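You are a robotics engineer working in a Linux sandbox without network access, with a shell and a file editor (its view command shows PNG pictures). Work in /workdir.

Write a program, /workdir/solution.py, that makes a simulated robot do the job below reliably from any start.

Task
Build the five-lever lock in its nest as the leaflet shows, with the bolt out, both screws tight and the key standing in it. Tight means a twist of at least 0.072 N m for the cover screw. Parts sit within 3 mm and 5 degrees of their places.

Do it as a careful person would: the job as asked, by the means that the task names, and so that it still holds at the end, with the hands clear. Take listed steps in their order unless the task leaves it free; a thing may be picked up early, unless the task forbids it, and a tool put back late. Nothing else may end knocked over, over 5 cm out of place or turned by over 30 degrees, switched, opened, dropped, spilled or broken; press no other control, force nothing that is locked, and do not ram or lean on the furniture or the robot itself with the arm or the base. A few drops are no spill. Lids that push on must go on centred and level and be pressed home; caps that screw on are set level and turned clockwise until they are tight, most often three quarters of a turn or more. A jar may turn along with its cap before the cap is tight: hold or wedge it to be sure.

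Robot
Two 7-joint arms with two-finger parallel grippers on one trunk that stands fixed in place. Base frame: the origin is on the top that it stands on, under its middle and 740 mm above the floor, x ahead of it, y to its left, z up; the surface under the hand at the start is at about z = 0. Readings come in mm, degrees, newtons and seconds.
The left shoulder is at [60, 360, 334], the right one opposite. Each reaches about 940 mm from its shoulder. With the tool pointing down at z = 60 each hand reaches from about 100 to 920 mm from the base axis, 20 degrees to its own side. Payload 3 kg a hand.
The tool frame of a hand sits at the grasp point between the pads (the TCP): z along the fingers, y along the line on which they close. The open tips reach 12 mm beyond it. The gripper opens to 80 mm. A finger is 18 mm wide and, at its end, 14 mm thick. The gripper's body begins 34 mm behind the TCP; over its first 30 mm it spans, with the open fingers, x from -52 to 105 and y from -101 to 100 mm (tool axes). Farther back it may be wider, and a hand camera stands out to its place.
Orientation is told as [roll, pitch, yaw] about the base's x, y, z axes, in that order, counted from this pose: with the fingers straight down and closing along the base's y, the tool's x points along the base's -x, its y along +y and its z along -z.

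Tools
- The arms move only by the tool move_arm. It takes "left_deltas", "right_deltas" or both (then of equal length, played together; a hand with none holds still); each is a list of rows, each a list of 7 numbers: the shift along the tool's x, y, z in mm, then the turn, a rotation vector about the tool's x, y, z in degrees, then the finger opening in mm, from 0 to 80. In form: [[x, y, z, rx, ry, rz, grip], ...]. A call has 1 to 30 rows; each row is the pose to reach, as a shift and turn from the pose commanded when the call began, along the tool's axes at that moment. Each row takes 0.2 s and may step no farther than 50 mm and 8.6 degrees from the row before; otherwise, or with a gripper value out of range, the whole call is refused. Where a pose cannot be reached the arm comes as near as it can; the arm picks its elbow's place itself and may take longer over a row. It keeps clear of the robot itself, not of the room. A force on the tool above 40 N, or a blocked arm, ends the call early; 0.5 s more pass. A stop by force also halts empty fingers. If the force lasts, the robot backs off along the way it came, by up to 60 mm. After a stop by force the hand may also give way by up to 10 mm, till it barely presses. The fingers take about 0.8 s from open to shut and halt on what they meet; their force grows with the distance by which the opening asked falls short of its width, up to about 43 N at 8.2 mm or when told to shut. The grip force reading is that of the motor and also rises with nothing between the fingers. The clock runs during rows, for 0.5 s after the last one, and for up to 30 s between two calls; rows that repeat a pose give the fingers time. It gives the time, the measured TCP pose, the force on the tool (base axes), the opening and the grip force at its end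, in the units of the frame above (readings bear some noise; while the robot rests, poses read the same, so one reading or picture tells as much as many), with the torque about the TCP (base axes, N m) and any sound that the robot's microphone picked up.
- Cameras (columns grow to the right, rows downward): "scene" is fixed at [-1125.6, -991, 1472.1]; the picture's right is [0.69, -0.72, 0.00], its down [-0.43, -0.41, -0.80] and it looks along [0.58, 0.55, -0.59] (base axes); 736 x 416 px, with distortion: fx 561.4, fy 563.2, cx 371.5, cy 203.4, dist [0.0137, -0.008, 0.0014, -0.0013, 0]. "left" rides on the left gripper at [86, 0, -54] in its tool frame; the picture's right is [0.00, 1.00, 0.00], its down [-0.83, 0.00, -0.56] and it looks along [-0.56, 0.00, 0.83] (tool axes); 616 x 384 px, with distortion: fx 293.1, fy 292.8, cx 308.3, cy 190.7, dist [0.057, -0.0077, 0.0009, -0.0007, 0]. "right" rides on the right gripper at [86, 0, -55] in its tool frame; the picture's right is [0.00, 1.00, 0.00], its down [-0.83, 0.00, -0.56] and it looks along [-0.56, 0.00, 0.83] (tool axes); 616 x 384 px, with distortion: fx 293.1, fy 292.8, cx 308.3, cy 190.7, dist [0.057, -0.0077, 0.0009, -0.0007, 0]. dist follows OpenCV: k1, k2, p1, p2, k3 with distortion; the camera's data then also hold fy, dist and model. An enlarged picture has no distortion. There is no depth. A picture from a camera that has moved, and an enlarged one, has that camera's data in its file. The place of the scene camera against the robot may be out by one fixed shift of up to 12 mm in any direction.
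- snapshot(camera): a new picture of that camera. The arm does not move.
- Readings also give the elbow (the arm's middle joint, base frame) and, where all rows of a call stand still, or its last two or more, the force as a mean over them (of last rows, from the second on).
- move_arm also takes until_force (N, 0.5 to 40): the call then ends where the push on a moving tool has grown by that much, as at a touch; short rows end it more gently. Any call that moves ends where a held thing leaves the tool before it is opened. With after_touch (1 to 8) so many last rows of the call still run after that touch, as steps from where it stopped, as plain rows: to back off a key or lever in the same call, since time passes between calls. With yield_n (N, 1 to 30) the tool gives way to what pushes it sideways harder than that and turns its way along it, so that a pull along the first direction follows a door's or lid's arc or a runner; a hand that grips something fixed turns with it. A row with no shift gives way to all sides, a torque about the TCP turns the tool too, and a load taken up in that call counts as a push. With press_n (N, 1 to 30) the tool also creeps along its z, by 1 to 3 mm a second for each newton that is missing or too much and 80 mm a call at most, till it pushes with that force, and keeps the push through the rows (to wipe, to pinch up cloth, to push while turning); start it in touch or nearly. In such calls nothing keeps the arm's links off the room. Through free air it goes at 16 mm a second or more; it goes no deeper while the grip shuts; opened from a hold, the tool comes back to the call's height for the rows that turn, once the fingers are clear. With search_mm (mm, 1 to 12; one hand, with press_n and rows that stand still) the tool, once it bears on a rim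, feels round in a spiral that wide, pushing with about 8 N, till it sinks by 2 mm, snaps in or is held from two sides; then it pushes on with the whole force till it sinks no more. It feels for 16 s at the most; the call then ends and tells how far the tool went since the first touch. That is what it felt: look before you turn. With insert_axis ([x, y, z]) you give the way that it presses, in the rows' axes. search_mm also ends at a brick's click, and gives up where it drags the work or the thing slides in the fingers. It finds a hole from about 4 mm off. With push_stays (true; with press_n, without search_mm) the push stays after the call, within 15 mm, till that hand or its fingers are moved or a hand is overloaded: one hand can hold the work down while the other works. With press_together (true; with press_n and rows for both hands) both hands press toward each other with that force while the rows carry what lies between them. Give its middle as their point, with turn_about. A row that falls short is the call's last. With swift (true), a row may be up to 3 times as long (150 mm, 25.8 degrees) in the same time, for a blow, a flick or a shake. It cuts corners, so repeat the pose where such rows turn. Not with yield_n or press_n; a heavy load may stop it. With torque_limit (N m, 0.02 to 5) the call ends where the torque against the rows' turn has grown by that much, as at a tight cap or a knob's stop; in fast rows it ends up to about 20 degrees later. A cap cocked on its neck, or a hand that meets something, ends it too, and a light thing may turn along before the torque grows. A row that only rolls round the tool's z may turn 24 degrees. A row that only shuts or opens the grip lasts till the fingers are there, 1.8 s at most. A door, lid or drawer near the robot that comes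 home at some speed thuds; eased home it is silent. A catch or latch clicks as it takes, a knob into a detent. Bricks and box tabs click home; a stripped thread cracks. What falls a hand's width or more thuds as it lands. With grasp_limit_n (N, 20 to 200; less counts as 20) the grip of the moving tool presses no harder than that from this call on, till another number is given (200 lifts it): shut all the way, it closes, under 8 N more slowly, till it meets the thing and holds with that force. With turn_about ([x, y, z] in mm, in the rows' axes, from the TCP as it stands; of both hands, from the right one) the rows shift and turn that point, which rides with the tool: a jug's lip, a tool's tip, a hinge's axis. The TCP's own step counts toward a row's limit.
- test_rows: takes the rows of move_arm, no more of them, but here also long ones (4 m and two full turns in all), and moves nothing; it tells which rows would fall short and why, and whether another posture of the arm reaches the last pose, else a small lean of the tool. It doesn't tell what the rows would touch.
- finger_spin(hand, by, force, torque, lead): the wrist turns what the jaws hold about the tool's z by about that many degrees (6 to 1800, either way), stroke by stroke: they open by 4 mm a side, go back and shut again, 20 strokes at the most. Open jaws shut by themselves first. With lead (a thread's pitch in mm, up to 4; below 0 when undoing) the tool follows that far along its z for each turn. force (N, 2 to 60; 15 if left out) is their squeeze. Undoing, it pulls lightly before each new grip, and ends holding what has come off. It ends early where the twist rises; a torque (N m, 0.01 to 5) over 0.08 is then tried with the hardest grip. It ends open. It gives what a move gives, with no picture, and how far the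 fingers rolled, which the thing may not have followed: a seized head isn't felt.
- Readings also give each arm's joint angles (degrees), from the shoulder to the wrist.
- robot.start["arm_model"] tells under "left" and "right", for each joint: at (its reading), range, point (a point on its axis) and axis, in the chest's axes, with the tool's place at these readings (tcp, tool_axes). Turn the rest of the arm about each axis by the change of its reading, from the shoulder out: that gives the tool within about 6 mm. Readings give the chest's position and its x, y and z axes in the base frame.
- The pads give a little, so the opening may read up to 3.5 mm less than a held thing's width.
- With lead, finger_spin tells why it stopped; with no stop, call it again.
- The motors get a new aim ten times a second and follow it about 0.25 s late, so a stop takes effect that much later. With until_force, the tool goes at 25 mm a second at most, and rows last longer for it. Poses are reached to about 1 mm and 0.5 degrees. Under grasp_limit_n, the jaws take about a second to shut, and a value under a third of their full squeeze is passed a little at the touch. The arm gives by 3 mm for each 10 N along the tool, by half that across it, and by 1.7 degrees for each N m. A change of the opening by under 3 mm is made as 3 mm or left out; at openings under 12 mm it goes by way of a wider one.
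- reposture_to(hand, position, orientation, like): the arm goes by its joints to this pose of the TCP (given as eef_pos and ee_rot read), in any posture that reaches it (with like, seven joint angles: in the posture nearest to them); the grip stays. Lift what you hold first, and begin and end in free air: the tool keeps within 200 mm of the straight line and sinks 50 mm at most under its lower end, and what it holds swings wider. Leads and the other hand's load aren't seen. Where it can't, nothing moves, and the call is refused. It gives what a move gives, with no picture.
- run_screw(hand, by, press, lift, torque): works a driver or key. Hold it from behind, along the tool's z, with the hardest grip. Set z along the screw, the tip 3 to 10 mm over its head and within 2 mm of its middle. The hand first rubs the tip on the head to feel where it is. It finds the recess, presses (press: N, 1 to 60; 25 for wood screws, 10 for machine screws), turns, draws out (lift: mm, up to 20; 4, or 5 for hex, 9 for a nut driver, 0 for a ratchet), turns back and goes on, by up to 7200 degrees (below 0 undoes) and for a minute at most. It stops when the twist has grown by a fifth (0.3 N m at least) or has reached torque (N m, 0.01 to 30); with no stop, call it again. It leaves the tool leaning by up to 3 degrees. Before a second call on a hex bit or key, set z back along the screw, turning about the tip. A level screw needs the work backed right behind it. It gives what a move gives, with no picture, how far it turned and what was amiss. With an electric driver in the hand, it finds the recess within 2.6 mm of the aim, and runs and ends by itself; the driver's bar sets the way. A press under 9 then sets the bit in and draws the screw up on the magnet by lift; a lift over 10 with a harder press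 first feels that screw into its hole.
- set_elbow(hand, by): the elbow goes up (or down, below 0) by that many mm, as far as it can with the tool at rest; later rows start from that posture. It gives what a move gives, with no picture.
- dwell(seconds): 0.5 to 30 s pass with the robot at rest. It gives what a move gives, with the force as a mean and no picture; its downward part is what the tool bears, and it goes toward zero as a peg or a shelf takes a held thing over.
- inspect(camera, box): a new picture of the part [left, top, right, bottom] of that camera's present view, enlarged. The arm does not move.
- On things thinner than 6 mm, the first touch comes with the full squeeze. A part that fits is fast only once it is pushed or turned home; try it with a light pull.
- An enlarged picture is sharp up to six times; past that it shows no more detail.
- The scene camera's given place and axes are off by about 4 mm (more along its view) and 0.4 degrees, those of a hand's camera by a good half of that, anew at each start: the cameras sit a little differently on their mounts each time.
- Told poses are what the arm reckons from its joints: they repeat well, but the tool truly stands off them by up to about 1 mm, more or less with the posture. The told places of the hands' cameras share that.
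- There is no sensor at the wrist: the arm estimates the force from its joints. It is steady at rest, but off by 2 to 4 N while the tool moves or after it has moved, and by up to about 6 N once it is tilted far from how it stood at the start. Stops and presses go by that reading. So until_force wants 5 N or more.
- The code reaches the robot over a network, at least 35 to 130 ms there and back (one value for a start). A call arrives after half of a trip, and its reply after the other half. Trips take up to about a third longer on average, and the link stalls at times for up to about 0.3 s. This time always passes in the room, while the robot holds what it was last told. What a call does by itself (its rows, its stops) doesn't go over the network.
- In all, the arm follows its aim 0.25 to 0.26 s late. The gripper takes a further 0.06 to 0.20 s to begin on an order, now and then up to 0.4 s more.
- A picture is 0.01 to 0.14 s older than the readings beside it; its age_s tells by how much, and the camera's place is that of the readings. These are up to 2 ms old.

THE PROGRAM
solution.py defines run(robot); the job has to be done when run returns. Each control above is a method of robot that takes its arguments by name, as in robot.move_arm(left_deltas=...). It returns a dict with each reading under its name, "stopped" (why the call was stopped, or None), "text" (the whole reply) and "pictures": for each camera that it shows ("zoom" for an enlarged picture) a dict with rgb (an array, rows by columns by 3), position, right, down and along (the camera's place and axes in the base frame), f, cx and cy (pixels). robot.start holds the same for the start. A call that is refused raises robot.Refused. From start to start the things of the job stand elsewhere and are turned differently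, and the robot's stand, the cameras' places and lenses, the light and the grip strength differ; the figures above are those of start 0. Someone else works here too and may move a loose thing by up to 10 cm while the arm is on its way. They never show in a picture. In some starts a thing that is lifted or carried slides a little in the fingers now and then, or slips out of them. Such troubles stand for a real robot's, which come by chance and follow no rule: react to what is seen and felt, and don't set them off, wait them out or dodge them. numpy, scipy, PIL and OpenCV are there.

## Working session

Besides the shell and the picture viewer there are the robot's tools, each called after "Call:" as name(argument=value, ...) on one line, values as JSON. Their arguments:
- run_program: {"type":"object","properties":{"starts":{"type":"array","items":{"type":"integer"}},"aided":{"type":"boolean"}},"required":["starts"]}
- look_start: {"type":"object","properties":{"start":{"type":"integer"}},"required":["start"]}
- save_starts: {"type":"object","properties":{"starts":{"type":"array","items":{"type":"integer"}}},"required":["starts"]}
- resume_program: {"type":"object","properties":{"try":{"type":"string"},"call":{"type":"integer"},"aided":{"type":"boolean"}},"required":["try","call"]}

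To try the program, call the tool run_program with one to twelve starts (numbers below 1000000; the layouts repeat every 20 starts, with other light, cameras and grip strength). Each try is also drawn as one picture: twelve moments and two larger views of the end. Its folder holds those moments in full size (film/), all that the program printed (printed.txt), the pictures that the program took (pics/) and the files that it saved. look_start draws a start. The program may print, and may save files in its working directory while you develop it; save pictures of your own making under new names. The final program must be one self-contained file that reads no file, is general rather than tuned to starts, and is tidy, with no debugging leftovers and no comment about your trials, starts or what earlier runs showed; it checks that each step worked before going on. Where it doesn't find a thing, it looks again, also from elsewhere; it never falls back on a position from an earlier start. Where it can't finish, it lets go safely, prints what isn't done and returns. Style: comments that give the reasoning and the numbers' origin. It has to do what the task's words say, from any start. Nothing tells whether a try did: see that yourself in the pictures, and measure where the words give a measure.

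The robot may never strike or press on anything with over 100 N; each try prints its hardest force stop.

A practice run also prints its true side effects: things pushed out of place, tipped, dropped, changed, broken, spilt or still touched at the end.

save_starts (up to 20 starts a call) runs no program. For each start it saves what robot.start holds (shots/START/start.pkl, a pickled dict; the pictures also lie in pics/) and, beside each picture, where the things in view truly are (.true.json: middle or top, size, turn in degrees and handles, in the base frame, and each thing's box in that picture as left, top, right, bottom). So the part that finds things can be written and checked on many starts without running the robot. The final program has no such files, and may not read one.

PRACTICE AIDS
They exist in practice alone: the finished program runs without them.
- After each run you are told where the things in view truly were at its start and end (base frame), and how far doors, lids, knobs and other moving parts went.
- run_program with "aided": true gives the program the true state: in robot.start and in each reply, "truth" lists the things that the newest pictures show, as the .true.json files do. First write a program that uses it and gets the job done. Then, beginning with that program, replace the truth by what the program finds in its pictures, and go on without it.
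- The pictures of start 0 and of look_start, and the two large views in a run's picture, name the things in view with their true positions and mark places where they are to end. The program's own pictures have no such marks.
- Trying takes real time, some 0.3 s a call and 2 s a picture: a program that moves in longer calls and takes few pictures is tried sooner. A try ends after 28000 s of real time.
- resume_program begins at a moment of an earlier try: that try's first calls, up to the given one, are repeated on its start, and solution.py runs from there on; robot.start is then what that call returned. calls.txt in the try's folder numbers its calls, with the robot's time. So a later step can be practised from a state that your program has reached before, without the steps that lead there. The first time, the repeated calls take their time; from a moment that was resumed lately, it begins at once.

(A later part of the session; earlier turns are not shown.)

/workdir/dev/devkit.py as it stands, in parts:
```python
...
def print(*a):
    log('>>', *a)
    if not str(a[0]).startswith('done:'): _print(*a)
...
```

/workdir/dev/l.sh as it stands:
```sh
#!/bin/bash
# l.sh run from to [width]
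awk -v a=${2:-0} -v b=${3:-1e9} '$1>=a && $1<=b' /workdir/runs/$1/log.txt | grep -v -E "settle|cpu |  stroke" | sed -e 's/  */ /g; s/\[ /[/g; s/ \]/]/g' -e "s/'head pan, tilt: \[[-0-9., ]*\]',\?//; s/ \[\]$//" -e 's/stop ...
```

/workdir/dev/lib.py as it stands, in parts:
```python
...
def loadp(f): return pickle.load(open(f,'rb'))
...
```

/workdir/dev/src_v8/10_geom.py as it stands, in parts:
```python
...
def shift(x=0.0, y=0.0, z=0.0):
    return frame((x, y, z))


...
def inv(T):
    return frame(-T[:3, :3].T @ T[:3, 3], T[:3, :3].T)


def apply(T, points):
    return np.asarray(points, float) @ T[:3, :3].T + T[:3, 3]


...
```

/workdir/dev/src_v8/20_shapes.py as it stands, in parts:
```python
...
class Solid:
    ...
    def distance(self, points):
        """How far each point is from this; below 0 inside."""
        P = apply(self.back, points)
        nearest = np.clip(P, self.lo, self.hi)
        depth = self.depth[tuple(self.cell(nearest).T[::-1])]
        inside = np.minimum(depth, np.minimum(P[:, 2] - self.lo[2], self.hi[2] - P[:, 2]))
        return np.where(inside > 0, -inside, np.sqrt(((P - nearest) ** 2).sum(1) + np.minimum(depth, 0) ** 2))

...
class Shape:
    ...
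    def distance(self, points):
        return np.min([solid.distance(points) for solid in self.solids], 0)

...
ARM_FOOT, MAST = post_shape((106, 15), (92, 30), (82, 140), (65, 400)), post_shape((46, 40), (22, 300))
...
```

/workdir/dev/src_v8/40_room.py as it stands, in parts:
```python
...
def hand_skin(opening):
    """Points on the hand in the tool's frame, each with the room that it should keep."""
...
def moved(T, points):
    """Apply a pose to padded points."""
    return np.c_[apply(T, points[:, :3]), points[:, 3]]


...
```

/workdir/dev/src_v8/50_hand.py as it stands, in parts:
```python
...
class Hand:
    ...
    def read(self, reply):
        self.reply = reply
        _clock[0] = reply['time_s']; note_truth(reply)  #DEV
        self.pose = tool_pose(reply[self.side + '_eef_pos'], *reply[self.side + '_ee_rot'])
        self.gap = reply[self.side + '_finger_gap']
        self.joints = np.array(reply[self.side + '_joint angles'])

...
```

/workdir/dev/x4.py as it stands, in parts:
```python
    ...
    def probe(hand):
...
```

Call:
run_program(starts=[17])

```text
start 17: the program ran to its end; ended at 54 s after 186 calls; force stops 0; side effects: none; picture: runs/060_start17/film.png
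truly, at the start (base frame, mm): deadbolt middle [98.0, -94.0, 9.0], turned 158.0 degrees; red-dot lever middle [310.0, 148.0, 13.0], turned 2.0 degrees; green-dot lever middle [310.0, 318.0, 13.0], turned -3.0 degrees; white-dot lever middle [310.0, 91.0, 13.0], turned 1.0 degrees; blue-dot lever middle [310.0, 263.0, 13.0], turned -1.0 degrees; black-dot lever middle [310.0, 204.0, 13.0], turned 3.0 degrees; keyhole curtain middle [404.0, -70.0, 9.0], turned -91.0 degrees; lock cover middle [339.0, -337.0, 7.0], turned -78.0 degrees; lever key middle [266.0, -423.0, 41.0], turned -90.0 degrees; leaflet middle [594.0, 120.0, 133.0], turned -98.0 degrees; stock carton middle [650.0, -490.0, 45.0], turned -95.0 degrees; yellow screwdriver middle [461.0, -238.0, 15.0], turned -97.0 degrees
truly, at the end (base frame, mm): deadbolt middle [98.0, -94.0, 9.0], turned 158.0 degrees; red-dot lever middle [310.0, 148.0, 13.0], turned 2.0 degrees; green-dot lever middle [310.0, 318.0, 13.0], turned -3.0 degrees; white-dot lever middle [310.0, 91.0, 13.0], turned 1.0 degrees; blue-dot lever middle [310.0, 263.0, 13.0], turned -1.0 degrees; black-dot lever middle [310.0, 204.0, 13.0], turned 3.0 degrees; keyhole curtain middle [404.0, -70.0, 9.0], turned -91.0 degrees; lock cover middle [339.0, -337.0, 7.0], turned -78.0 degrees; lever key middle [266.0, -423.0, 41.0], turned -90.0 degrees; cover screw middle [186.0, -366.0, 3.0], turned -72.0 degrees; cover screw middle [193.0, -165.0, 4.0], turned 119.0 degrees; yellow screwdriver middle [461.0, -238.0, 15.0], turned -97.0 degrees; lock case middle [303.0, -52.0, 20.0], turned -90.0 degrees; stock carton middle [650.0, -490.0, 45.0], turned -95.0 degrees
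truly, parts that move: white box inner wall turns from 90 (shut) to 0 (open) degrees: -0 at the start, -0 to -0 on the way, -0 at the end; white box wall top turns from 90 (shut) to 0 (open) degrees: -0 at the start, -0 to -0 on the way, -0 at the end
```

```bash
cd /workdir; export OPENBLAS_NUM_THREADS=1; cat > dev/q2a.py <<'E'
exec(open('dev/lib.py').read())
F,out=loadp('runs/060_start17/probe.pkl')
for side,b,p,y,o,m,T,d in out:
    if not m: print(side,b,p,y,o,'all ok'); continue
    if 'body' not in m[1] or m[0]==1: print(side,b,p,y,o,m); continue
    U=shift(*(d*m[2]))@T
    P=moved(U,hand_skin(o)); L=hand_skin(o)
    D=ARM_FOOT.distance(apply(inv(F),P[:,:3])); k=D.argmin()
    R=np.hypot(*(P[:,:2]-F[:2,3]).T); j=R.argmin()
    print(side,b,p,y,o,m[0],m[2],'r %.0f'%np.hypot(*(U-F)[:2,3]),'d %.0f'%D[k],L[k,:3].round().astype(int),'z %.0f'%P[k,2],'Rmin %.0f z %.0f'%(R[j],P[j,2]))
E
python3 dev/q2a.py | cut -c1-110 | grep -v "joint 4"
```

```text
left 0 0 -90 14 12 6.0 r 216 d 30 [   0 -102  -34] z 52 Rmin 114 z 118
left 0 0 -90 80 12 6.0 r 216 d 30 [   0 -102  -34] z 52 Rmin 114 z 118
left 0 0 -60 14 16 6.0 r 196 d 15 [  24 -102 -100] z 118 Rmin 100 z 118
left 0 0 -60 80 16 6.0 r 196 d 15 [  24 -102 -100] z 118 Rmin 100 z 118
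left 0 0 -30 14 14 5.0 r 205 d 17 [109 -25 -90] z 108 Rmin 103 z 108
left 0 0 -30 80 14 5.0 r 205 d 17 [109 -25 -90] z 108 Rmin 103 z 108
left 0 0 0 14 11 6.0 r 221 d 29 [109  -4 -90] z 108 Rmin 112 z 108
left 0 0 0 80 11 6.0 r 221 d 29 [109  -4 -90] z 108 Rmin 112 z 108
left 0 0 30 14 15 3.0 r 198 d 12 [109  25 -90] z 108 Rmin 97 z 108
left 0 0 30 80 15 3.0 r 198 d 12 [109  25 -90] z 108 Rmin 97 z 108
left 0 15 0 14 15 4.0 r 199 d 28 [109  -4 -68] z 112 Rmin 111 z 112
left 0 15 0 80 15 4.0 r 199 d 28 [109  -4 -68] z 112 Rmin 111 z 112
left 0 15 30 14 18 5.0 r 185 d 14 [109  25 -68] z 112 Rmin 99 z 112
left 0 15 30 80 18 5.0 r 185 d 14 [109  25 -68] z 112 Rmin 99 z 112
left 0 32 30 14 22 3.0 r 163 d 19 [109  25 -68] z 133 Rmin 102 z 133
left 0 32 30 80 22 3.0 r 163 d 19 [109  25 -68] z 133 Rmin 102 z 133
left 0 46 30 14 26 4.0 r 144 d 14 [ 9 22 12] z 16 Rmin 106 z 119
left 0 46 30 80 26 4.0 r 144 d 6 [ 9 42 12] z 16 Rmin 106 z 119
left 30 0 -90 14 15 5.0 r 200 d 22 [ -24 -102 -100] z 118 Rmin 104 z 118
left 30 0 -90 80 15 5.0 r 200 d 22 [ -24 -102 -100] z 118 Rmin 104 z 118
left 30 0 -60 14 12 8.0 r 218 d 26 [   0 -102 -100] z 118 Rmin 116 z 118
left 30 0 -60 80 12 8.0 r 218 d 26 [   0 -102 -100] z 118 Rmin 116 z 118
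left 30 0 -30 14 15 6.0 r 201 d 20 [  24 -102 -100] z 118 Rmin 105 z 118
left 30 0 -30 80 15 6.0 r 201 d 20 [  24 -102 -100] z 118 Rmin 105 z 118
left 30 0 0 14 15 8.0 r 203 d 20 [109 -25 -90] z 108 Rmin 102 z 108
left 30 0 0 80 15 8.0 r 203 d 20 [109 -25 -90] z 108 Rmin 102 z 108
left 30 0 30 14 11 8.0 r 223 d 24 [109  -4 -90] z 108 Rmin 114 z 108
left 30 0 30 80 11 8.0 r 223 d 24 [109  -4 -90] z 108 Rmin 114 z 108
left 30 15 -90 14 12 4.0 r 214 d 19 [ -24 -102 -100] z 108 Rmin 101 z 108
left 30 15 -90 80 12 4.0 r 214 d 19 [ -24 -102 -100] z 108 Rmin 101 z 108
left 30 15 -60 14 12 5.0 r 215 d 24 [   8 -102  -41] z 60 Rmin 113 z 114
left 30 15 -60 80 12 5.0 r 215 d 24 [   8 -102  -41] z 60 Rmin 113 z 114
left 30 15 -30 14 17 5.0 r 190 d 18 [  24 -102  -34] z 57 Rmin 102 z 57
left 30 15 -30 80 17 5.0 r 190 d 18 [  24 -102  -34] z 57 Rmin 102 z 57
left 30 15 0 14 17 4.0 r 189 d 21 [109 -25 -68] z 112 Rmin 103 z 112
left 30 15 0 80 17 4.0 r 189 d 21 [109 -25 -68] z 112 Rmin 103 z 112
left 30 15 30 14 15 6.0 r 201 d 24 [109  -4 -68] z 112 Rmin 113 z 112
left 30 15 30 80 15 6.0 r 201 d 24 [109  -4 -68] z 112 Rmin 113 z 112
left 30 32 -90 14 (9, 'the arm would meet the other arm', 8.0)
left 30 32 -90 80 (9, 'the arm would meet the other arm', 8.0)
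left 30 32 -60 14 13 7.0 r 212 d 21 [ -16 -102  -34] z 38 Rmin 110 z 66
left 30 32 -60 80 13 7.0 r 212 d 21 [ -16 -102  -34] z 38 Rmin 110 z 66
left 30 32 -30 14 20 7.0 r 177 d 17 [  24 -102  -34] z 60 Rmin 100 z 60
left 30 32 -30 80 20 7.0 r 177 d 14 [  9 -54  12] z 13 Rmin 100 z 60
left 30 32 0 14 22 6.0 r 166 d 20 [109 -25 -68] z 133 Rmin 105 z 133
left 30 32 0 80 22 6.0 r 166 d 20 [109 -25 -68] z 133 Rmin 105 z 133
left 30 32 30 14 21 4.0 r 169 d 23 [109  -4 -68] z 133 Rmin 113 z 133
left 30 32 30 80 21 4.0 r 169 d 23 [109  -4 -68] z 133 Rmin 113 z 133
left 30 46 -90 14 (5, 'the arm would meet the other arm', 3.0)
left 30 46 -90 80 (5, 'the arm would meet the other arm', 3.0)
left 30 46 -30 14 22 6.0 r 166 d 17 [  24 -102  -34] z 59 Rmin 100 z 59
left 30 46 -30 80 22 6.0 r 166 d 7 [  9 -54  12] z 16 Rmin 100 z 59
left 30 46 0 14 26 6.0 r 146 d 15 [  9 -22  12] z 16 Rmin 108 z 119
left 30 46 0 80 26 6.0 r 146 d 6 [  9 -54  12] z 16 Rmin 108 z 119
left 30 46 30 14 26 4.0 r 144 d 18 [  9 -11  12] z 16 Rmin 114 z 119
left 30 46 30 80 26 4.0 r 144 d 25 [ 94  -4 -49] z 119 Rmin 114 z 119
left 60 0 -90 14 22 3.0 r 163 d 24 [ -43  -25 -110] z 128 Rmin 101 z 278
left 60 0 -90 80 22 3.0 r 163 d 24 [ -43  -25 -110] z 128 Rmin 101 z 278
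left 60 0 -60 14 16 3.0 r 193 d 13 [ -24 -102 -100] z 118 Rmin 97 z 118
left 60 0 -60 80 16 3.0 r 193 d 13 [ -24 -102 -100] z 118 Rmin 97 z 118
left 60 0 -30 14 12 4.0 r 214 d 23 [   0 -102 -100] z 118 Rmin 112 z 118
left 60 0 -30 80 12 4.0 r 214 d 23 [   0 -102 -100] z 118 Rmin 112 z 118
left 60 0 0 14 15 6.0 r 201 d 23 [  24 -102 -100] z 118 Rmin 105 z 118
left 60 0 0 80 15 6.0 r 201 d 23 [  24 -102 -100] z 118 Rmin 105 z 118
left 60 0 30 14 16 4.0 r 194 d 9 [109 -25 -90] z 108 Rmin 93 z 108
left 60 0 30 80 16 4.0 r 194 d 9 [109 -25 -90] z 108 Rmin 93 z 108
left 60 15 -90 14 (15, 'the arm would meet the other arm', 6.0)
left 60 15 -90 80 (15, 'the arm would meet the other arm', 6.0)
left 60 15 -60 14 13 4.0 r 209 d 12 [ -24 -102 -100] z 108 Rmin 97 z 108
left 60 15 -60 80 13 4.0 r 209 d 12 [ -24 -102 -100] z 108 Rmin 97 z 108
left 60 15 -30 14 12 3.0 r 213 d 22 [  16 -102  -49] z 69 Rmin 111 z 114
left 60 15 -30 80 12 3.0 r 213 d 22 [  16 -102  -49] z 69 Rmin 111 z 114
left 60 15 0 14 17 6.0 r 191 d 21 [  24 -102  -34] z 57 Rmin 103 z 57
left 60 15 0 80 17 6.0 r 191 d 21 [  24 -102  -34] z 57 Rmin 103 z 57
left 60 15 30 14 19 7.0 r 182 d 11 [109 -25 -68] z 112 Rmin 96 z 112
left 60 15 30 80 19 7.0 r 182 d 11 [109 -25 -68] z 112 Rmin 96 z 112
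left 90 0 -90 14 24 6.0 r 156 d 21 [-52   0 -80] z 98 Rmin 94 z 278
left 90 0 -90 80 24 6.0 r 156 d 21 [-52   0 -80] z 98 Rmin 94 z 278
left 90 0 -60 14 (1, "the arm would meet the robot's body", 44.0)
left 90 0 -60 80 (1, "the arm would meet the robot's body", 44.0)
left 90 0 -30 14 17 5.0 r 190 d 10 [ -24 -102 -100] z 118 Rmin 95 z 118
left 90 0 -30 80 17 5.0 r 190 d 10 [ -24 -102 -100] z 118 Rmin 95 z 118
left 90 0 0 14 (1, "the arm would meet the robot's body", 23.0)
left 90 0 0 80 (1, "the arm would meet the robot's body", 23.0)
left 90 0 30 14 (1, "the arm would meet the robot's body", 69.0)
left 90 0 30 80 (1, "the arm would meet the robot's body", 69.0)
left 90 0 60 14 (1, "the arm would meet the robot's body", 82.0)
left 90 0 60 80 (1, "the arm would meet the robot's body", 82.0)
left 90 15 -90 14 18 4.0 r 184 d -8 [ -62    0 -260] z 253 Rmin 57 z 253
left 90 15 -90 80 18 4.0 r 184 d -8 [ -62    0 -260] z 253 Rmin 57 z 253
left 90 15 -60 14 (1, "the arm would meet the robot's body", 9.0)
left 90 15 -60 80 (1, "the arm would meet the robot's body", 9.0)
left 90 15 -30 14 15 5.0 r 200 d 5 [ -24 -102 -100] z 108 Rmin 88 z 108
left 90 15 -30 80 15 5.0 r 200 d 5 [ -24 -102 -100] z 108 Rmin 88 z 108
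left 90 15 0 14 14 8.0 r 208 d 21 [ -24 -102  -34] z 45 Rmin 106 z 114
left 90 15 0 80 14 8.0 r 208 d 21 [ -24 -102  -34] z 45 Rmin 106 z 114
left 90 15 30 14 (1, "the arm would meet the robot's body", 35.0)
left 90 15 30 80 (1, "the arm would meet the robot's body", 35.0)
left 90 15 60 14 (1, "the arm would meet the robot's body", 45.0)
left 90 15 60 80 (1, "the arm would meet the robot's body", 45.0)
right 0 46 -30 14 26 5.0 r 145 d 15 [  9 -22  12] z 16 Rmin 107 z 119
right 0 46 -30 80 26 5.0 r 145 d 7 [  9 -42  12] z 16 Rmin 107 z 119
right 0 46 -15 14 26 5.0 r 145 d 18 [  9 -22  12] z 16 Rmin 111 z 119
right 0 46 -15 80 26 5.0 r 145 d 15 [  9 -42  12] z 16 Rmin 111 z 119
right 0 46 0 14 26 3.0 r 143 d 21 [ 9  7 12] z 16 Rmin 113 z 119
right 0 46 0 80 26 3.0 r 143 d 23 [ 9 40 12] z 16 Rmin 113 z 119
right 0 46 15 14 26 5.0 r 145 d 18 [ 9 22 12] z 16 Rmin 111 z 119
right 0 46 15 80 26 5.0 r 145 d 15 [ 9 42 12] z 16 Rmin 111 z 119
right 0 46 30 14 26 4.0 r 144 d 14 [ 9 22 12] z 16 Rmin 106 z 119
right 0 46 30 80 26 4.0 r 144 d 6 [ 9 42 12] z 16 Rmin 106 z 119
right 0 46 45 14 26 5.0 r 145 d 12 [ 9 22 12] z 16 Rmin 106 z 119
right 0 46 45 80 26 5.0 r 145 d -2 [ 4 54 12] z 13 Rmin 100 z 16
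right 0 54 -30 14 29 7.0 r 132 d 4 [  7 -22  12] z 16 Rmin 107 z 122
right 0 54 -30 80 29 7.0 r 132 d -1 [  2 -54  12] z 13 Rmin 100 z 18
right 0 54 -15 14 29 5.0 r 130 d 5 [  9 -22  12] z 18 Rmin 111 z 122
right 0 54 -15 80 29 5.0 r 130 d 6 [  9 -40  12] z 18 Rmin 111 z 122
right 0 54 0 14 29 4.0 r 129 d 8 [ 9  7 12] z 18 Rmin 114 z 122
right 0 54 0 80 29 4.0 r 129 d 12 [ 9 40 12] z 18 Rmin 114 z 122
right 0 54 15 14 29 6.0 r 131 d 6 [ 9 22 12] z 18 Rmin 112 z 122
right 0 54 15 80 29 6.0 r 131 d 7 [ 9 40 12] z 18 Rmin 112 z 122
right 0 54 30 14 29 8.0 r 133 d 4 [ 7 22 12] z 16 Rmin 108 z 122
right 0 54 30 80 29 8.0 r 133 d -0 [ 4 46 12] z 15 Rmin 101 z 18
right 0 54 45 14 27 7.0 r 142 d 10 [ 9 22 12] z 18 Rmin 114 z 122
right 0 54 45 80 27 7.0 r 142 d -4 [ 0 54 12] z 11 Rmin 97 z 18
right 30 46 -30 14 22 7.0 r 167 d 17 [  24 -102  -34] z 59 Rmin 101 z 59
right 30 46 -30 80 22 7.0 r 167 d 8 [  9 -54  12] z 16 Rmin 101 z 59
right 30 46 -15 14 26 4.0 r 144 d 13 [  9 -22  12] z 16 Rmin 105 z 119
right 30 46 -15 80 26 4.0 r 144 d -2 [  2 -54  12] z 11 Rmin 99 z 16
right 30 46 0 14 26 6.0 r 146 d 15 [  9 -22  12] z 16 Rmin 108 z 119
right 30 46 0 80 26 6.0 r 146 d 6 [  9 -54  12] z 16 Rmin 108 z 119
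right 30 46 15 14 26 6.0 r 146 d 17 [  9 -22  12] z 16 Rmin 112 z 119
right 30 46 15 80 26 6.0 r 146 d 16 [  9 -40  12] z 16 Rmin 112 z 119
right 30 46 30 14 26 4.0 r 144 d 18 [  9 -11  12] z 16 Rmin 114 z 119
right 30 46 30 80 26 4.0 r 144 d 25 [ 94  -4 -49] z 119 Rmin 114 z 119
right 30 46 45 14 26 6.0 r 146 d 21 [ 9  7 12] z 16 Rmin 112 z 119
right 30 46 45 80 26 6.0 r 146 d 20 [ 9 40 12] z 16 Rmin 112 z 119
right 30 54 -30 14 23 6.0 r 161 d 17 [  24 -102  -34] z 57 Rmin 101 z 57
right 30 54 -30 80 23 6.0 r 161 d 3 [  7 -54  12] z 16 Rmin 101 z 57
right 30 54 -15 14 27 6.0 r 141 d 10 [  9 -22  12] z 18 Rmin 113 z 122
right 30 54 -15 80 27 6.0 r 141 d -4 [  0 -54  12] z 11 Rmin 96 z 18
right 30 54 0 14 28 4.0 r 134 d 7 [  9 -22  12] z 18 Rmin 109 z 122
right 30 54 0 80 28 4.0 r 134 d -0 [  4 -54  12] z 15 Rmin 102 z 18
right 30 54 15 14 29 7.0 r 132 d 9 [  9 -22  12] z 18 Rmin 113 z 122
right 30 54 15 80 29 7.0 r 132 d 6 [  9 -40  12] z 18 Rmin 113 z 122
right 30 54 30 14 29 5.0 r 130 d 10 [  9 -22  12] z 18 Rmin 115 z 122
right 30 54 30 80 29 5.0 r 130 d 14 [  9 -40  12] z 18 Rmin 115 z 122
right 30 54 45 14 29 7.0 r 132 d 9 [ 9 22 12] z 18 Rmin 113 z 122
right 30 54 45 80 29 7.0 r 132 d 8 [ 9 40 12] z 18 Rmin 113 z 122
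```

```bash
cd /workdir; uniq -c runs/058_start161/printed.txt; grep "=====" runs/058_start161/log.txt | cut -c1-60; dev/l.sh 058_start161 0 3000 200 | grep -B4 -m2 "stopped on its way"
```

```text
      6 the right arm was stopped on its way
      6 the screw 1 does not look seated
      1 the left arm was stopped
      1 the screw 1 needs another grasp
      1 the screw 1 does not look seated
      1 the screw 1 needs another grasp
      5 the screw 1 does not look seated
      1 the screw 2 does not look seated
      1 screw 1 is not seen in its hole
  10.6 ===== put in bolt t 10.6
  63.5 ===== put in red lever t 63.5
 108.3 ===== put in green lever t 108.3
 140.8 ===== put in white lever t 140.8
 173.4 ===== put in blue lever t 173.4
 202.9 ===== put in black lever t 202.9
 234.2 ===== put in curtain t 234.2
 272.1 ===== put in cover t 272.1
 886.5 ===== put in screw 1 t 886.5
2017.0 ===== put in screw 2 t 2017.0
2098.8 ===== tighten screw 1 t 2098.8
2285.6 ===== tighten screw 2 t 2285.6
2405.4 ===== put in key t 2405.4
 321.4 052_cover_stereo q 0.67 [59.09 -172.57 -0.3 -0.18 -0.02 55.36] flat
 327.8 grip short 0.7 off [0.16 -0.2 -0.83] right [80.5 -181.9 19.2] miss [0.11 1.39 0.45] F [-0.1, 2.4, 2.4] gap 24.4 19.7 q [-35 -22 128 169 57 41 -203]
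 334.8 limber right 1.6 [-22. -11. 109. 172. 41. 39. -191.] [121. 3. -41. 174. 26. 34. -181.] REFUSED
 335.6 ! right [80.7 -183.1 45.8] miss [-4.21 -19.16 -22.97] F [0.0, 2.0, -0.4] gap 24.4 20.1 q [131 3 -50 174 27 34 -181] ['right hand out of reach, approached as far as the arm can: row 1 (row 1: jo
 335.6 >> the right arm was stopped on its way
--
 407.7 057_cover_stereo q 0.98 [58.2 -175.73 0.83 -0.21 -0.04 55.2] flat
 413.8 grip short -0.4 off [-0.23 -0.32 0.3] right [79.2 -186.2 18.6] miss [0.29 -0.14 -0.15] F [-0.6, 2.7, 3.0] gap 24.6 19.9 q [-35 -21 128 169 58 41 -23]
 423.1 limber right 9.6 [-21. -10. 108. 173. 41. 39. -10.] [150. 7. -65. 174. 34. 36. -6.] REFUSED
 424.1 ! right [79.1 -185.8 49.7] miss [0.19 0.26 -85.46] F [-0.5, 2.2, -0.2] gap 24.6 20.0 q [165 8 -80 174 36 38 -7] ['right hand out of reach, approached as far as the arm can: row 1 (row 1: joint 
 424.1 >> the right arm was stopped on its way
```

```bash
cd /workdir; dev/l.sh 058_start161 272 890 215 | grep -v -E "_case|round_|spot" | head -90
```

```text
 272.1 050_curtain q 0.98 [283.59 97.56 11.07 0.2 -0.05 -89.9] 
 272.1 placed curtain off [-0.1 0.18 0.06 0.16 -0.02 0.25]
 272.1 >> done: put in the curtain
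 272.1 ===== put in cover t 272.1
 272.1 plan cover right hold (1, -23, 9) pitch 46 yaw 145 -> 0 lean 46 cost 4.1 room 4.9 6.5 
 284.4 test right  row 13, 14, 15, 16, 17, 18, 19, 20, 21, 22, 23, 24, 25, 26, 27, 28, 29, 30 (row 13: meets the robot's body; short by 10.0 mm; another posture of the arm reaches the last po
 284.4 test right  row 13, 14, 15, 16, 17, 18 (row 13: meets the robot's body; short by 10.0 mm;AP)
 284.4 plan cover right hold (1, -23, 9) pitch 40 yaw 145 -> 0 lean 40 cost 5.0 room 4.9 6.4 
 284.4 test right  row 14, 15, 16, 17, 18, 19, 20, 21, 23, 24, 25, 26, 27, 28, 29, 30 (row 14: meets the robot's body; short by 57.0 mm;AP)
 284.4 test right  row 14, 15, 16, 17, 18 (row 14: meets the robot's body; short by 57.0 mm;AP)
 284.4 plan cover right hold (1, -23, 9) pitch 40 yaw 55 -> -90 lean 40 cost 8.5 room 4.9 2.7 
 284.4 uneasy right 0.1 [48. 7. 22. 162. 10. 51. 7.]
 284.4 plan cover right hold (1, -23, 9) pitch 46 yaw 55 -> -90 lean 46 cost 8.5 room 4.9 2.7 
 284.4 uneasy right 0.1 [47. 11. 22. 158. 8. 57. 8.]
 284.4 plan cover right hold (1, -23, 9) pitch -30 yaw -125 -> 90 lean 30 cost 8.6 room 4.9 2.7 
 317.4 051_cover q 0.68 [59.06 -172.71 -0.35 -0.13 0.19 55.31] 
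 321.4 052_cover_stereo q 0.67 [59.09 -172.57 -0.3 -0.18 -0.02 55.36] flat
 327.8 grip short 0.7 off [0.16 -0.2 -0.83] right [80.5 -181.9 19.2] miss [0.11 1.39 0.45] F [-0.1, 2.4, 2.4] gap 24.4 19.7 q [-35 -22 128 169 57 41 -203]
 334.8 limber right 1.6 [-22. -11. 109. 172. 41. 39. -191.] [121. 3. -41. 174. 26. 34. -181.] REFUSED
 335.6 ! right [80.7 -183.1 45.8] miss [-4.21 -19.16 -22.97] F [0.0, 2.0, -0.4] gap 24.4 20.1 q [131 3 -50 174 27 34 -181] ['right hand out of reach, approached as far as the arm can: row 1 (row 1: joint 4 at its en
 335.6 >> the right arm was stopped on its way
 336.8 limber right 1.5 [131. 3. -50. 174. 27. 34. -181.] [140. 4. -58. 174. 29. 35. -183.] REFUSED
 338.6 foretold [141. -2. -64. 175. 16. 35. -174.] [165. 4. -83. 174. 28. 37. -182.]
 338.6 limber right 1.5 [165. 4. -83. 174. 28. 37. -182.] [165. 4. -83. 174. 28. 37. -182.] REFUSED
 343.5 ! right [80.9 -181.8 19.2] miss [0.4 0.1 0.2] F [0.4, 2.1, 1.7] gap 24.4 19.9 q [132 17 -43 170 50 36 -198] ["TOUCH row 12
 353.2 limber right 1.6 [165. 4. -84. 174. 27. 36. -181.] [-6. -7. 89. 174. 33. 39. -185.] REFUSED
 357.0 limber right 1.4 [10. -21. 67. 172. 44. 53. -186.] [36. -12. 37. 174. 30. 46. -176.] 
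 369.4 test left  row 9, 10, 11 (row 9: meets the other arm; short by 11.0 mm;AP)
 373.0 limber right 1.1 [-59. -3. 0. 107. 0. 76. -4.] [-13. -4. -44. 107. -3. 76. -2.] 
 376.6 limber right 0.6 [2. -10. -35. 116. -6. 77. 2.] [18. -13. -48. 116. -10. 78. 5.] 
 386.3 054_cover q 0.99 [58.35 -175.83 0.89 0.09 -0.27 55.28] 
 389.7 055_cover_stereo q 0.97 [58.34 -175.84 0.85 0.11 -0.06 55.28] flat
 389.7 look_round 1.95
 389.7 plan cover right hold (1, -23, 9) pitch 46 yaw 145 -> 0 lean 46 cost 3.7 room 5.2 6.5 
 389.7 test right  row 2, 3, 4, 5, 6, 7, 8, 9, 10, 11, 12, 13, 14, 15, 16, 17, 18, 19 (row 2: meets the robot's body; short by 22.0 mm;AP)
 389.7 test right  row 2, 3, 4, 5, 6, 7 (row 2: meets the robot's body; short by 22.0 mm;AP)
 389.7 plan cover right hold (1, -23, 9) pitch 40 yaw 145 -> 0 lean 40 cost 4.5 room 5.2 6.4 
 389.7 test right  row 2, 3, 4, 5, 6, 7, 8, 9, 10, 11 (row 2: meets the robot's body; short by 21.0 mm;AP)
 389.7 test right  row 2, 3, 4, 5, 6, 7 (row 2: meets the robot's body; short by 21.0 mm;AP)
 389.7 plan cover right hold (1, -23, 9) pitch 40 yaw 55 -> -90 lean 40 cost 8.0 room 5.2 2.7 
 389.7 uneasy right 0.5 [64. 6. 7. 162. 12. 51. 5.]
 389.7 plan cover right hold (1, -23, 9) pitch 46 yaw 55 -> -90 lean 46 cost 8.0 room 5.2 2.7 
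 389.7 uneasy right 0.5 [64. 10. 6. 158. 12. 57. 5.]
 389.7 plan cover right hold (1, -23, 9) pitch -30 yaw -125 -> 90 lean 30 cost 8.8 room 5.2 2.7 
 389.7 uneasy right 4.5 [124. -3. -39. 173. 21. 37. -169.]
 389.7 uneasy right 4.5 [124. -3. -39. 173. 21. 37. -169.]
 389.7 plan cover right hold (1, -23, 9) pitch 30 yaw 55 -> -90 lean 30 cost 9.8 room 5.2 2.7 
 404.4 limber right 1.9 [64. 0. 10. 169. 14. 40. 5.] [64. 0. 10. 169. 14. 40. 5.] REFUSED
 404.4 056_cover q 0.98 [58.19 -175.89 0.69 -0.21 -0.16 55.22] 
 407.7 057_cover_stereo q 0.98 [58.2 -175.73 0.83 -0.21 -0.04 55.2] flat
 413.8 grip short -0.4 off [-0.23 -0.32 0.3] right [79.2 -186.2 18.6] miss [0.29 -0.14 -0.15] F [-0.6, 2.7, 3.0] gap 24.6 19.9 q [-35 -21 128 169 58 41 -23]
 423.1 limber right 9.6 [-21. -10. 108. 173. 41. 39. -10.] [150. 7. -65. 174. 34. 36. -6.] REFUSED
 424.1 ! right [79.1 -185.8 49.7] miss [0.19 0.26 -85.46] F [-0.5, 2.2, -0.2] gap 24.6 20.0 q [165 8 -80 174 36 38 -7] ['right hand out of reach, approached as far as the arm can: row 1 (row 1: joint 1, 4 at its end
 424.1 >> the right arm was stopped on its way
 424.1 limber right 1.6 [165. 8. -80. 174. 36. 38. -7.] [165. 8. -80. 174. 36. 38. -7.] REFUSED
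 425.4 ! right [79.2 -185.7 49.7] miss [0. 0.5 -3.9] F [-0.6, 2.2, -0.2] gap 24.6 20.1 q [165 8 -80 174 36 38 -7] ['right hand out of reach, approached as far as the arm can: row 3 (row 3: joint 1, 4 at its end; sho
 425.4 limber right 1.6 [165. 8. -80. 174. 36. 38. -7.] [165. 8. -80. 174. 36. 38. -7.] REFUSED
 429.3 ! right [79.9 -184.7 18.3] miss [0.5 0.4 1.7] F [-0.3, 2.1, 2.0] gap 24.6 20.1 q [139 19 -48 169 55 39 -21] ["TOUCH row 12
 432.1 ! right [80.1 -184.9 50.7] miss [0.2 -0.2 -3.79] F [-0.1, 1.4, -0.5] gap 30.6 0.1 q [164 6 -81 174 33 38 -6] ['right hand out of reach, approached as far as the arm can: row 4 (row 4: joint 1, 4 at its end; s
 440.4 limber right 1.7 [164. 6. -81. 174. 33. 38. -6.] [-5. -33. 101. 170. 63. 58. -26.] REFUSED
 444.3 limber right 1.4 [2. -37. 84. 170. 55. 65. -22.] [27. -14. 49. 173. 30. 47. -3.] 
 456.4 test left  row 9, 10, 11 (row 9: meets the other arm; short by 24.0 mm;AP)
 459.5 limber right 1.1 [-41. -3. -18. 108. -1. 75. -4.] [-9. -4. -48. 108. -3. 76. -2.] 
 463.8 limber right 0.6 [1. -10. -33. 116. -6. 77. 1.] [17. -14. -48. 116. -10. 77. 5.] 
 474.2 059_cover q 0.99 [60. -175.16 0.86 0.09 -0.17 55.2] 
 477.4 060_cover_stereo q 0.97 [59.84 -175.04 0.34 0.04 -0.21 55.22] flat
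 477.4 look_round 1.94
 477.4 plan cover right hold (1, -23, 9) pitch 46 yaw 145 -> 0 lean 46 cost 3.7 room 5.1 6.5 
 477.4 test right  row 2, 3, 4, 5, 6, 7, 8, 9, 10, 11, 12, 13, 14, 15, 16, 17, 18, 19 (row 2: meets the robot's body; short by 22.0 mm;AP)
 477.4 test right  row 2, 3, 4, 5, 6, 7 (row 2: meets the robot's body; short by 22.0 mm;AP)
 477.4 plan cover right hold (1, -23, 9) pitch 40 yaw 145 -> 0 lean 40 cost 4.5 room 5.1 6.4 
 477.4 test right  row 2, 3, 4, 5, 6, 7, 8, 9, 10, 11 (row 2: meets the robot's body; short by 21.0 mm;AP)
 477.4 test right  row 2, 3, 4, 5, 6, 7 (row 2: meets the robot's body; short by 21.0 mm;AP)
 477.4 plan cover right hold (1, -23, 9) pitch 40 yaw 55 -> -90 lean 40 cost 8.6 room 5.1 2.7 
 477.4 uneasy right 0.5 [64. 6. 7. 162. 12. 51. 5.]
 477.4 plan cover right hold (1, -23, 9) pitch 46 yaw 55 -> -90 lean 46 cost 8.7 room 5.1 2.7 
 477.4 uneasy right 0.5 [64. 10. 6. 158. 11. 57. 5.]
 477.4 plan cover right hold (1, -23, 9) pitch -30 yaw -125 -> 90 lean 30 cost 8.8 room 5.1 2.7 
 477.4 uneasy right 4.6 [124. -3. -39. 173. 21. 37. -170.]
 477.4 uneasy right 4.6 [124. -3. -39. 173. 21. 37. -170.]
 477.4 plan cover right hold (1, -23, 9) pitch 30 yaw 55 -> -90 lean 30 cost 10.5 room 5.1 2.7 
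 491.5 limber right 1.8 [63. 1. 10. 168. 14. 40. 5.] [56. 1. 17. 168. 13. 40. 6.] REFUSED
 491.5 061_cover q 0.98 [59.59 -174.85 0.6 -0.2 -0.14 55.14] 
 494.6 062_cover_stereo q 0.90 [59.52 -174.82 0.65 -0.12 -0.17 55.12] flat
 500.8 grip short 0.6 off [0.08 -0.09 -0.62] right [80.4 -185.1 19.5] miss [0.21 0.14 0.45] F [-0.2, 3.6, 2.3] gap 24.6 20.0 q [-37 -20 129 169 56 40 -21]
 510.2 limber right 9.6 [-25. -9. 110. 173. 38. 38. -8.] [144. 6. -62. 174. 32. 36. -4.] REFUSED
 511.1 ! right [79.8 -184.7 47.8] miss [-0.39 0.54 -92.99] F [0.0, 1.9, -0.4] gap 24.6 19.8 q [156 6 -72 174 33 37 -5] ['right hand out of reach, approached as far as the arm can: row 1 (row 1: joint 4 at its end; s
 511.1 >> the right arm was stopped on its way
 512.1 limber right 1.5 [156. 6. -72. 174. 33. 37. -5.] [155. 6. -72. 174. 32. 37. -4.] REFUSED
 513.3 ! right [79.7 -183.9 51.] miss [-0.7 1.2 -3.5] F [-0.6, 2.1, -0.4] gap 24.6 20.1 q [164 6 -81 174 33 38 -5] ['right hand out of reach, approached as far as the arm can: row 3 (row 3: joint 1, 4 at its end; sh
```

```bash
cd /workdir; dev/l.sh 058_start161 790 1300 200 | grep -v -E "_case|round_|spot|uneasy" | head -100
```

```text
 799.9 test left  row 9, 10, 11 (row 9: meets the other arm; short by 19.0 mm;AP)
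 803.0 limber right 1.1 [-41. -3. -18. 107. -1. 75. -4.] [-16. -4. -42. 107. -2. 76. -2.] 
 807.0 limber right 0.6 [-5. -10. -28. 116. -5. 77. 0.] [16. -13. -47. 116. -10. 77. 5.] 
 816.7 079_cover q 0.99 [63.37 -173.47 0.83 0.1 -0.19 54.75] 
 820.2 080_cover_stereo q 0.98 [63.16 -173.53 -0.28 0.02 -0.23 54.76] flat
 820.2 look_round 1.95
 820.2 plan cover right hold (1, -23, 9) pitch 46 yaw 145 -> 0 lean 46 cost 3.7 room 4.9 6.5 
 820.2 test right  row 2, 3, 4, 5, 6, 7, 8, 9, 10, 11, 12, 13, 14, 15, 16, 17, 18, 19 (row 2: meets the robot's body; short by 10.0 mm;AP)
 820.2 test right  row 2, 3, 4, 5, 6, 7 (row 2: meets the robot's body; short by 10.0 mm;AP)
 820.2 plan cover right hold (1, -23, 9) pitch 40 yaw 145 -> 0 lean 40 cost 4.5 room 4.9 6.4 
 820.2 test right  row 3, 4, 5, 6, 7, 8, 9, 10 (row 3: meets the robot's body; short by 52.0 mm;AP)
 820.2 test right  row 3, 4, 5, 6, 7 (row 3: meets the robot's body; short by 52.0 mm;AP)
 820.2 plan cover right hold (1, -23, 9) pitch -30 yaw -125 -> 90 lean 30 cost 8.7 room 4.9 2.7 
 820.2 plan cover right hold (1, -23, 9) pitch 40 yaw 55 -> -90 lean 40 cost 11.3 room 4.9 2.7 
 820.2 plan cover right hold (1, -23, 9) pitch 46 yaw 55 -> -90 lean 46 cost 11.5 room 4.9 2.7 
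 820.2 plan cover right hold (1, -23, 9) pitch 30 yaw 55 -> -90 lean 30 cost 13.2 room 4.9 2.7 
 833.6 limber right 1.8 [63. 1. 9. 168. 13. 41. 5.] [31. 1. 41. 168. 12. 40. 6.] 
 833.6 081_cover q 0.98 [63.02 -173.14 0.67 -0.17 -0.14 54.67] 
 836.4 082_cover_stereo q 0.97 [62.98 -173.14 0.61 -0.18 -0.13 54.69] flat
 842.2 grip short 0.8 off [-0.33 0.16 0.04] right [83.6 -183.4 18.7] miss [0.02 0.31 -0.5] F [-0.5, 1.6, 0.8] gap 24.6 19.9 q [-41 -20 131 169 54 39 -21]
 843.4 awkward right 7.1 [-29. -8. 112. 173. 35. 37. -7.]
 847.6 foretold [-108. 27. 183. 176. 12. 60. 10.] [28. -41. 59. 173. 43. 74. -14.]
 852.3 limber right 9.6 [28. -41. 59. 173. 43. 74. -14.] [126. -53. -73. 174. -40. 72. 51.] REFUSED
 854.8 limber right 10.0 [122. -67. -55. 169. -27. 91. 54.] [118. -63. -51. 169. -23. 88. 50.] 
 857.3 limber right 9.7 [128. -57. -54. 164. -26. 89. 41.] [124. -53. -49. 165. -23. 87. 37.] 
 858.7 awkward right 9.4 [134. -47. -51. 160. -28. 88. 24.]
 860.4 awkward right 9.4 [141. -43. -53. 157. -34. 89. 10.]
 862.0 awkward right 9.4 [144. -40. -52. 155. -40. 87. -6.]
 863.5 awkward right 9.4 [143. -38. -50. 156. -48. 83. -22.]
 865.0 awkward right 9.4 [145. -40. -52. 157. -58. 80. -36.]
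 866.6 awkward right 9.4 [144. -43. -54. 159. -69. 74. -52.]
 868.1 awkward right 9.4 [143. -47. -59. 160. -80. 67. -68.]
 869.6 awkward right 9.4 [142. -50. -66. 159. -89. 58. -87.]
 871.1 awkward right 9.4 [144. -54. -74. 156. -93. 49. -109.]
 872.7 awkward right 9.4 [147. -58. -82. 151. -90. 42. -136.]
 874.1 limber right 1.5 [152. -59. -92. 149. -97. 38. -138.] [152. -59. -92. 149. -97. 38. -138.] REFUSED
 875.7 limber right 2.4 [162. -65. -109. 145. -117. 36. -129.] [162. -65. -109. 145. -117. 36. -129.] REFUSED
 876.6 limber right 2.2 [162. -69. -112. 144. -121. 38. -128.] [162. -69. -112. 144. -121. 38. -128.] REFUSED
 878.5 limber right 2.6 [161. -68. -113. 140. -117. 34. -135.] [161. -68. -113. 140. -117. 34. -135.] REFUSED
 880.1 084_cover_held q 0.89 [302.86 98.46 39.3 1.33 0.66 -90.11] change [-0.9 -0.01 -0.11 -0.44 1.05 0.04]
 883.5 ! right [279.3 95.2 50.] miss [-0.02 -0.3 2.36] F [0.9, 0.0, -1.3] gap 24.6 20.1 q [159 -73 -115 136 -114 34 -144] ["TOUCH row 6
 883.5 seat off [-0.02 -0.3 1.18]
 886.5 085_cover q 0.85 [302.75 98.77 31.16 -1.53 1.6 -90.31] 
 886.5 placed cover off [-0.73 0.49 1.19 -1.99 0.04 -0.19]
 886.5 >> done: put in the cover
 886.5 ===== put in screw 1 t 886.5
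 891.9 unwind right 0 [157. -69. -111. 138. -108. 34. -146.] [63. -20. 1. 140. 1. 60. -46.]
 891.9 plan screw 1 right hold (0, 0, 1.5) pitch 50 yaw 138 -> 150 lean 27 cost 2.1 room 2.0 2.2 
 898.1 limber right 1.1 [62. 22. 0. 140. -63. 57. -21.] [86. 24. -23. 141. -55. 50. -25.] 
 898.1 086_screw_1 q 0.78 [376.38 -97.03 4.3 -89.42 34.79 111.6] 
 899.9 087_screw_1_stereo q 0.79 [376.12 -96.67 5.58 -88.97 34.67 111.76] flat
 905.9 grip short 0.5 off [0.39 -0.45 -0.33] right [373. -93.2 16.5] miss [0.31 0.33 -0.26] F [-1.7, -0.8, 1.2] gap 8.4 19.8 q [82 31 -25 140 -62 42 -21]
 915.0 090_screw_1_held q 0.72 [333.51 50.58 50.76 -1.62 1.07 149.72] change [-1.12 0.1 0.03 -0.09 1.25 0.77]
 919.1 ! right [342.4 45.4 47.6] miss [0.26 -0.36 2.49] F [0.7, 1.0, -0.1] gap 8.4 20.0 q [16 31 33 133 24 30 -127] ["TOUCH row 7
 920.7 ! right [342.5 45.4 47.6] miss [0.1 0. 2.4] F [1.6, 1.1, -0.1] gap 8.4 19.8 q [16 31 33 133 24 30 -127] ["TOUCH row 4
 920.7 peck (0, 0) off [0.36 -0.36 1.4]
 923.5 091_screw_1 q 0.53 [338.37 50.36 37.21 0.04 -1. -85.13] 
 923.5 placed screw 1 off [0.6 5.23 -0.16 0.67 -0.62 5.01]
 923.5 >> the screw 1 does not look seated
 934.5 093_screw_1 q 0.89 [339.84 49.55 38.72 5.27 49.12 -16.88] 
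 946.8 094_screw_1_stereo q 0.91 [339.87 49.58 40.87 6.38 48.76 -14.23] TILTED (flat 0.60)
 946.8 look_round 1.74
 946.8 plan screw 1 right hold (0, 0, 1.5) pitch -30 yaw 165 -> 180 lean 19 cost 1.1 room 6.1 4.3 
 951.0 limber right 0.4 [37. 24. 14. 104. 14. 70. 44.] [70. 26. -24. 102. 29. 74. 34.] 
 960.1 limber right 0.6 [45. 20. 8. 131. 35. 47. -140.] [27. 22. 26. 132. 26. 44. -134.] 
 960.1 096_screw_1 q 0.95 [341.7 48.79 38.74 2.57 48.83 -4.9] 
 962.3 097_screw_1_stereo q 0.93 [341.61 48.81 38.53 2.96 47.66 -5.15] TILTED (flat 0.42)
 968.2 grip short -0.0 off [-0.51 0.3 0.11] right [342.6 48.4 50.6] miss [-0.53 -0.25 0.03] F [1.2, 2.5, -0.3] gap 8.0 19.8 q [26 32 22 124 17 46 -140]
 975.4 100_screw_1_held q 0.94 [333.59 51.41 51.32 2.9 1.57 -0.09] change [-0.4 -0.21 0. 2.36 -1.77 -1.62]
 980.3 ! right [326. 51.4 51.1] miss [0.07 0.24 3.04] F [-0.9, -0.4, 0.5] gap 8.0 19.9 q [72 24 -15 138 -48 16 -76] ["TOUCH row 6
 981.8 ! right [326.2 51. 51.1] miss [0.2 -0.4 2.47] F [-0.6, -0.5, 0.8] gap 8.0 19.6 q [72 23 -15 138 -48 16 -76] ["TOUCH row 4
 981.8 peck (0, 0) off [0.27 -0.16 1.47]
 984.6 101_screw_1 q 0.41 [338.1 52.15 37.37 0.2 -0.4 -85.15] 
 984.6 >> the screw 1 does not look seated
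 996.7 103_screw_1 q 0.81 [342.05 53.74 34.09 -11.85 73.68 4.62] 
1000.9 104_screw_1_stereo q 0.77 [341.97 53.71 35.61 -7.68 76.54 9.69] flat
1000.9 look_round 1.54
1000.9 plan screw 1 right hold (0, 0, 1.5) pitch 40 yaw 11 -> 120 lean 37 cost 5.9 room 1.1 1.0 
1008.1 limber right 1.6 [65. 29. -16. 117. 32. 72. 17.] [75. 32. -27. 116. 38. 75. 14.] 
1008.1 106_screw_1 q 0.76 [342.5 53.95 36.58 -7.71 75.05 9.98] 
1009.6 107_screw_1_stereo q 0.71 [341.9 53.66 37.86 -7.67 76.71 9.64] flat
1015.4 grip short 0.1 off [-0.06 0.09 -0.18] right [344.6 54.3 49.1] miss [0.14 0.12 -0.38] F [0.4, 2.6, -0.8] gap 8.0 19.7 q [70 40 -24 108 39 76 11]
1027.4 110_screw_1_held q 0.66 [333.98 50.36 49.8 1.3 -2.87 119.41] change [0.19 -0.05 0.01 -0.04 -2.11 -1.27]
1032.0 ! right [338.2 41.7 47.8] miss [-0.1 -0.26 2.73] F [0.4, 0.9, -0.7] gap 8.0 20.0 q [24 27 27 136 68 24 -136] ["TOUCH row 6
1033.5 ! right [338.2 41.7 47.8] miss [0. 0. 2.52] F [0.3, 0.4, -0.5] gap 8.0 20.0 q [24 27 27 136 68 24 -136] ["TOUCH row 4
1033.5 peck (0, 0) off [-0.1 -0.26 1.52]
1036.3 111_screw_1 q 0.21 [335.06 52.93 37.49 -0.4 0.04 -95.03] 
1036.3 >> the screw 1 does not look seated
1046.4 113_screw_1 q 0.85 [341.5 52.64 33.86 -6.16 71.06 7.77] 
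1057.4 114_screw_1_stereo q 0.84 [341.48 52.64 36.57 -5.65 70.91 8.29] TILTED (flat 0.70)
1057.4 look_round 1.61
1057.4 plan screw 1 left hold (0, 0, 1.5) pitch 40 yaw 9 -> 0 lean 31 cost 5.2 room 1.2 0.8 
1068.0 ! right [528.5 -586.4 365.1] miss [2.17 0.23 -2.19] F [0.1, 0.9, -0.8] gap 80.0 0.0 q [2 -2 -28 114 1 75 13]
1081.2 limber left 1.6 [20. 18. 20. 138. 29. 56. 27.] [94. 29. -53. 135. 54. 74. 10.] 
1081.2 116_screw_1 q 0.85 [339.67 52.17 36.41 -6.04 68.7 8.83] 
1082.7 117_screw_1_stereo q 0.79 [339.73 52.21 36.2 -5.91 69.55 8.91] TILTED (flat 0.68)
1088.5 grip short 0.5 off [0.37 -0.24 -0.35] left [342.2 52.4 48.2] miss [-0.02 -0.24 0.11] F [-0.2, -0.9, -1.8] gap 8.0 19.8 q [86 38 -48 129 58 75 4]
1091.5 limber left 2.6 [87. 35. -50. 130. 55. 76. 6.] [61. 24. -24. 132. 42. 65. 15.] 
1094.5 limber left 1.3 [66. 20. -25. 138. 40. 54. 17.] [88. 27. -46. 136. 50. 61. 10.] 
1100.7 limber left 0.7 [108. 26. -34. 163. 53. -19. 24.] [75. 23. -2. 158. 71. -29. 1.] 
```

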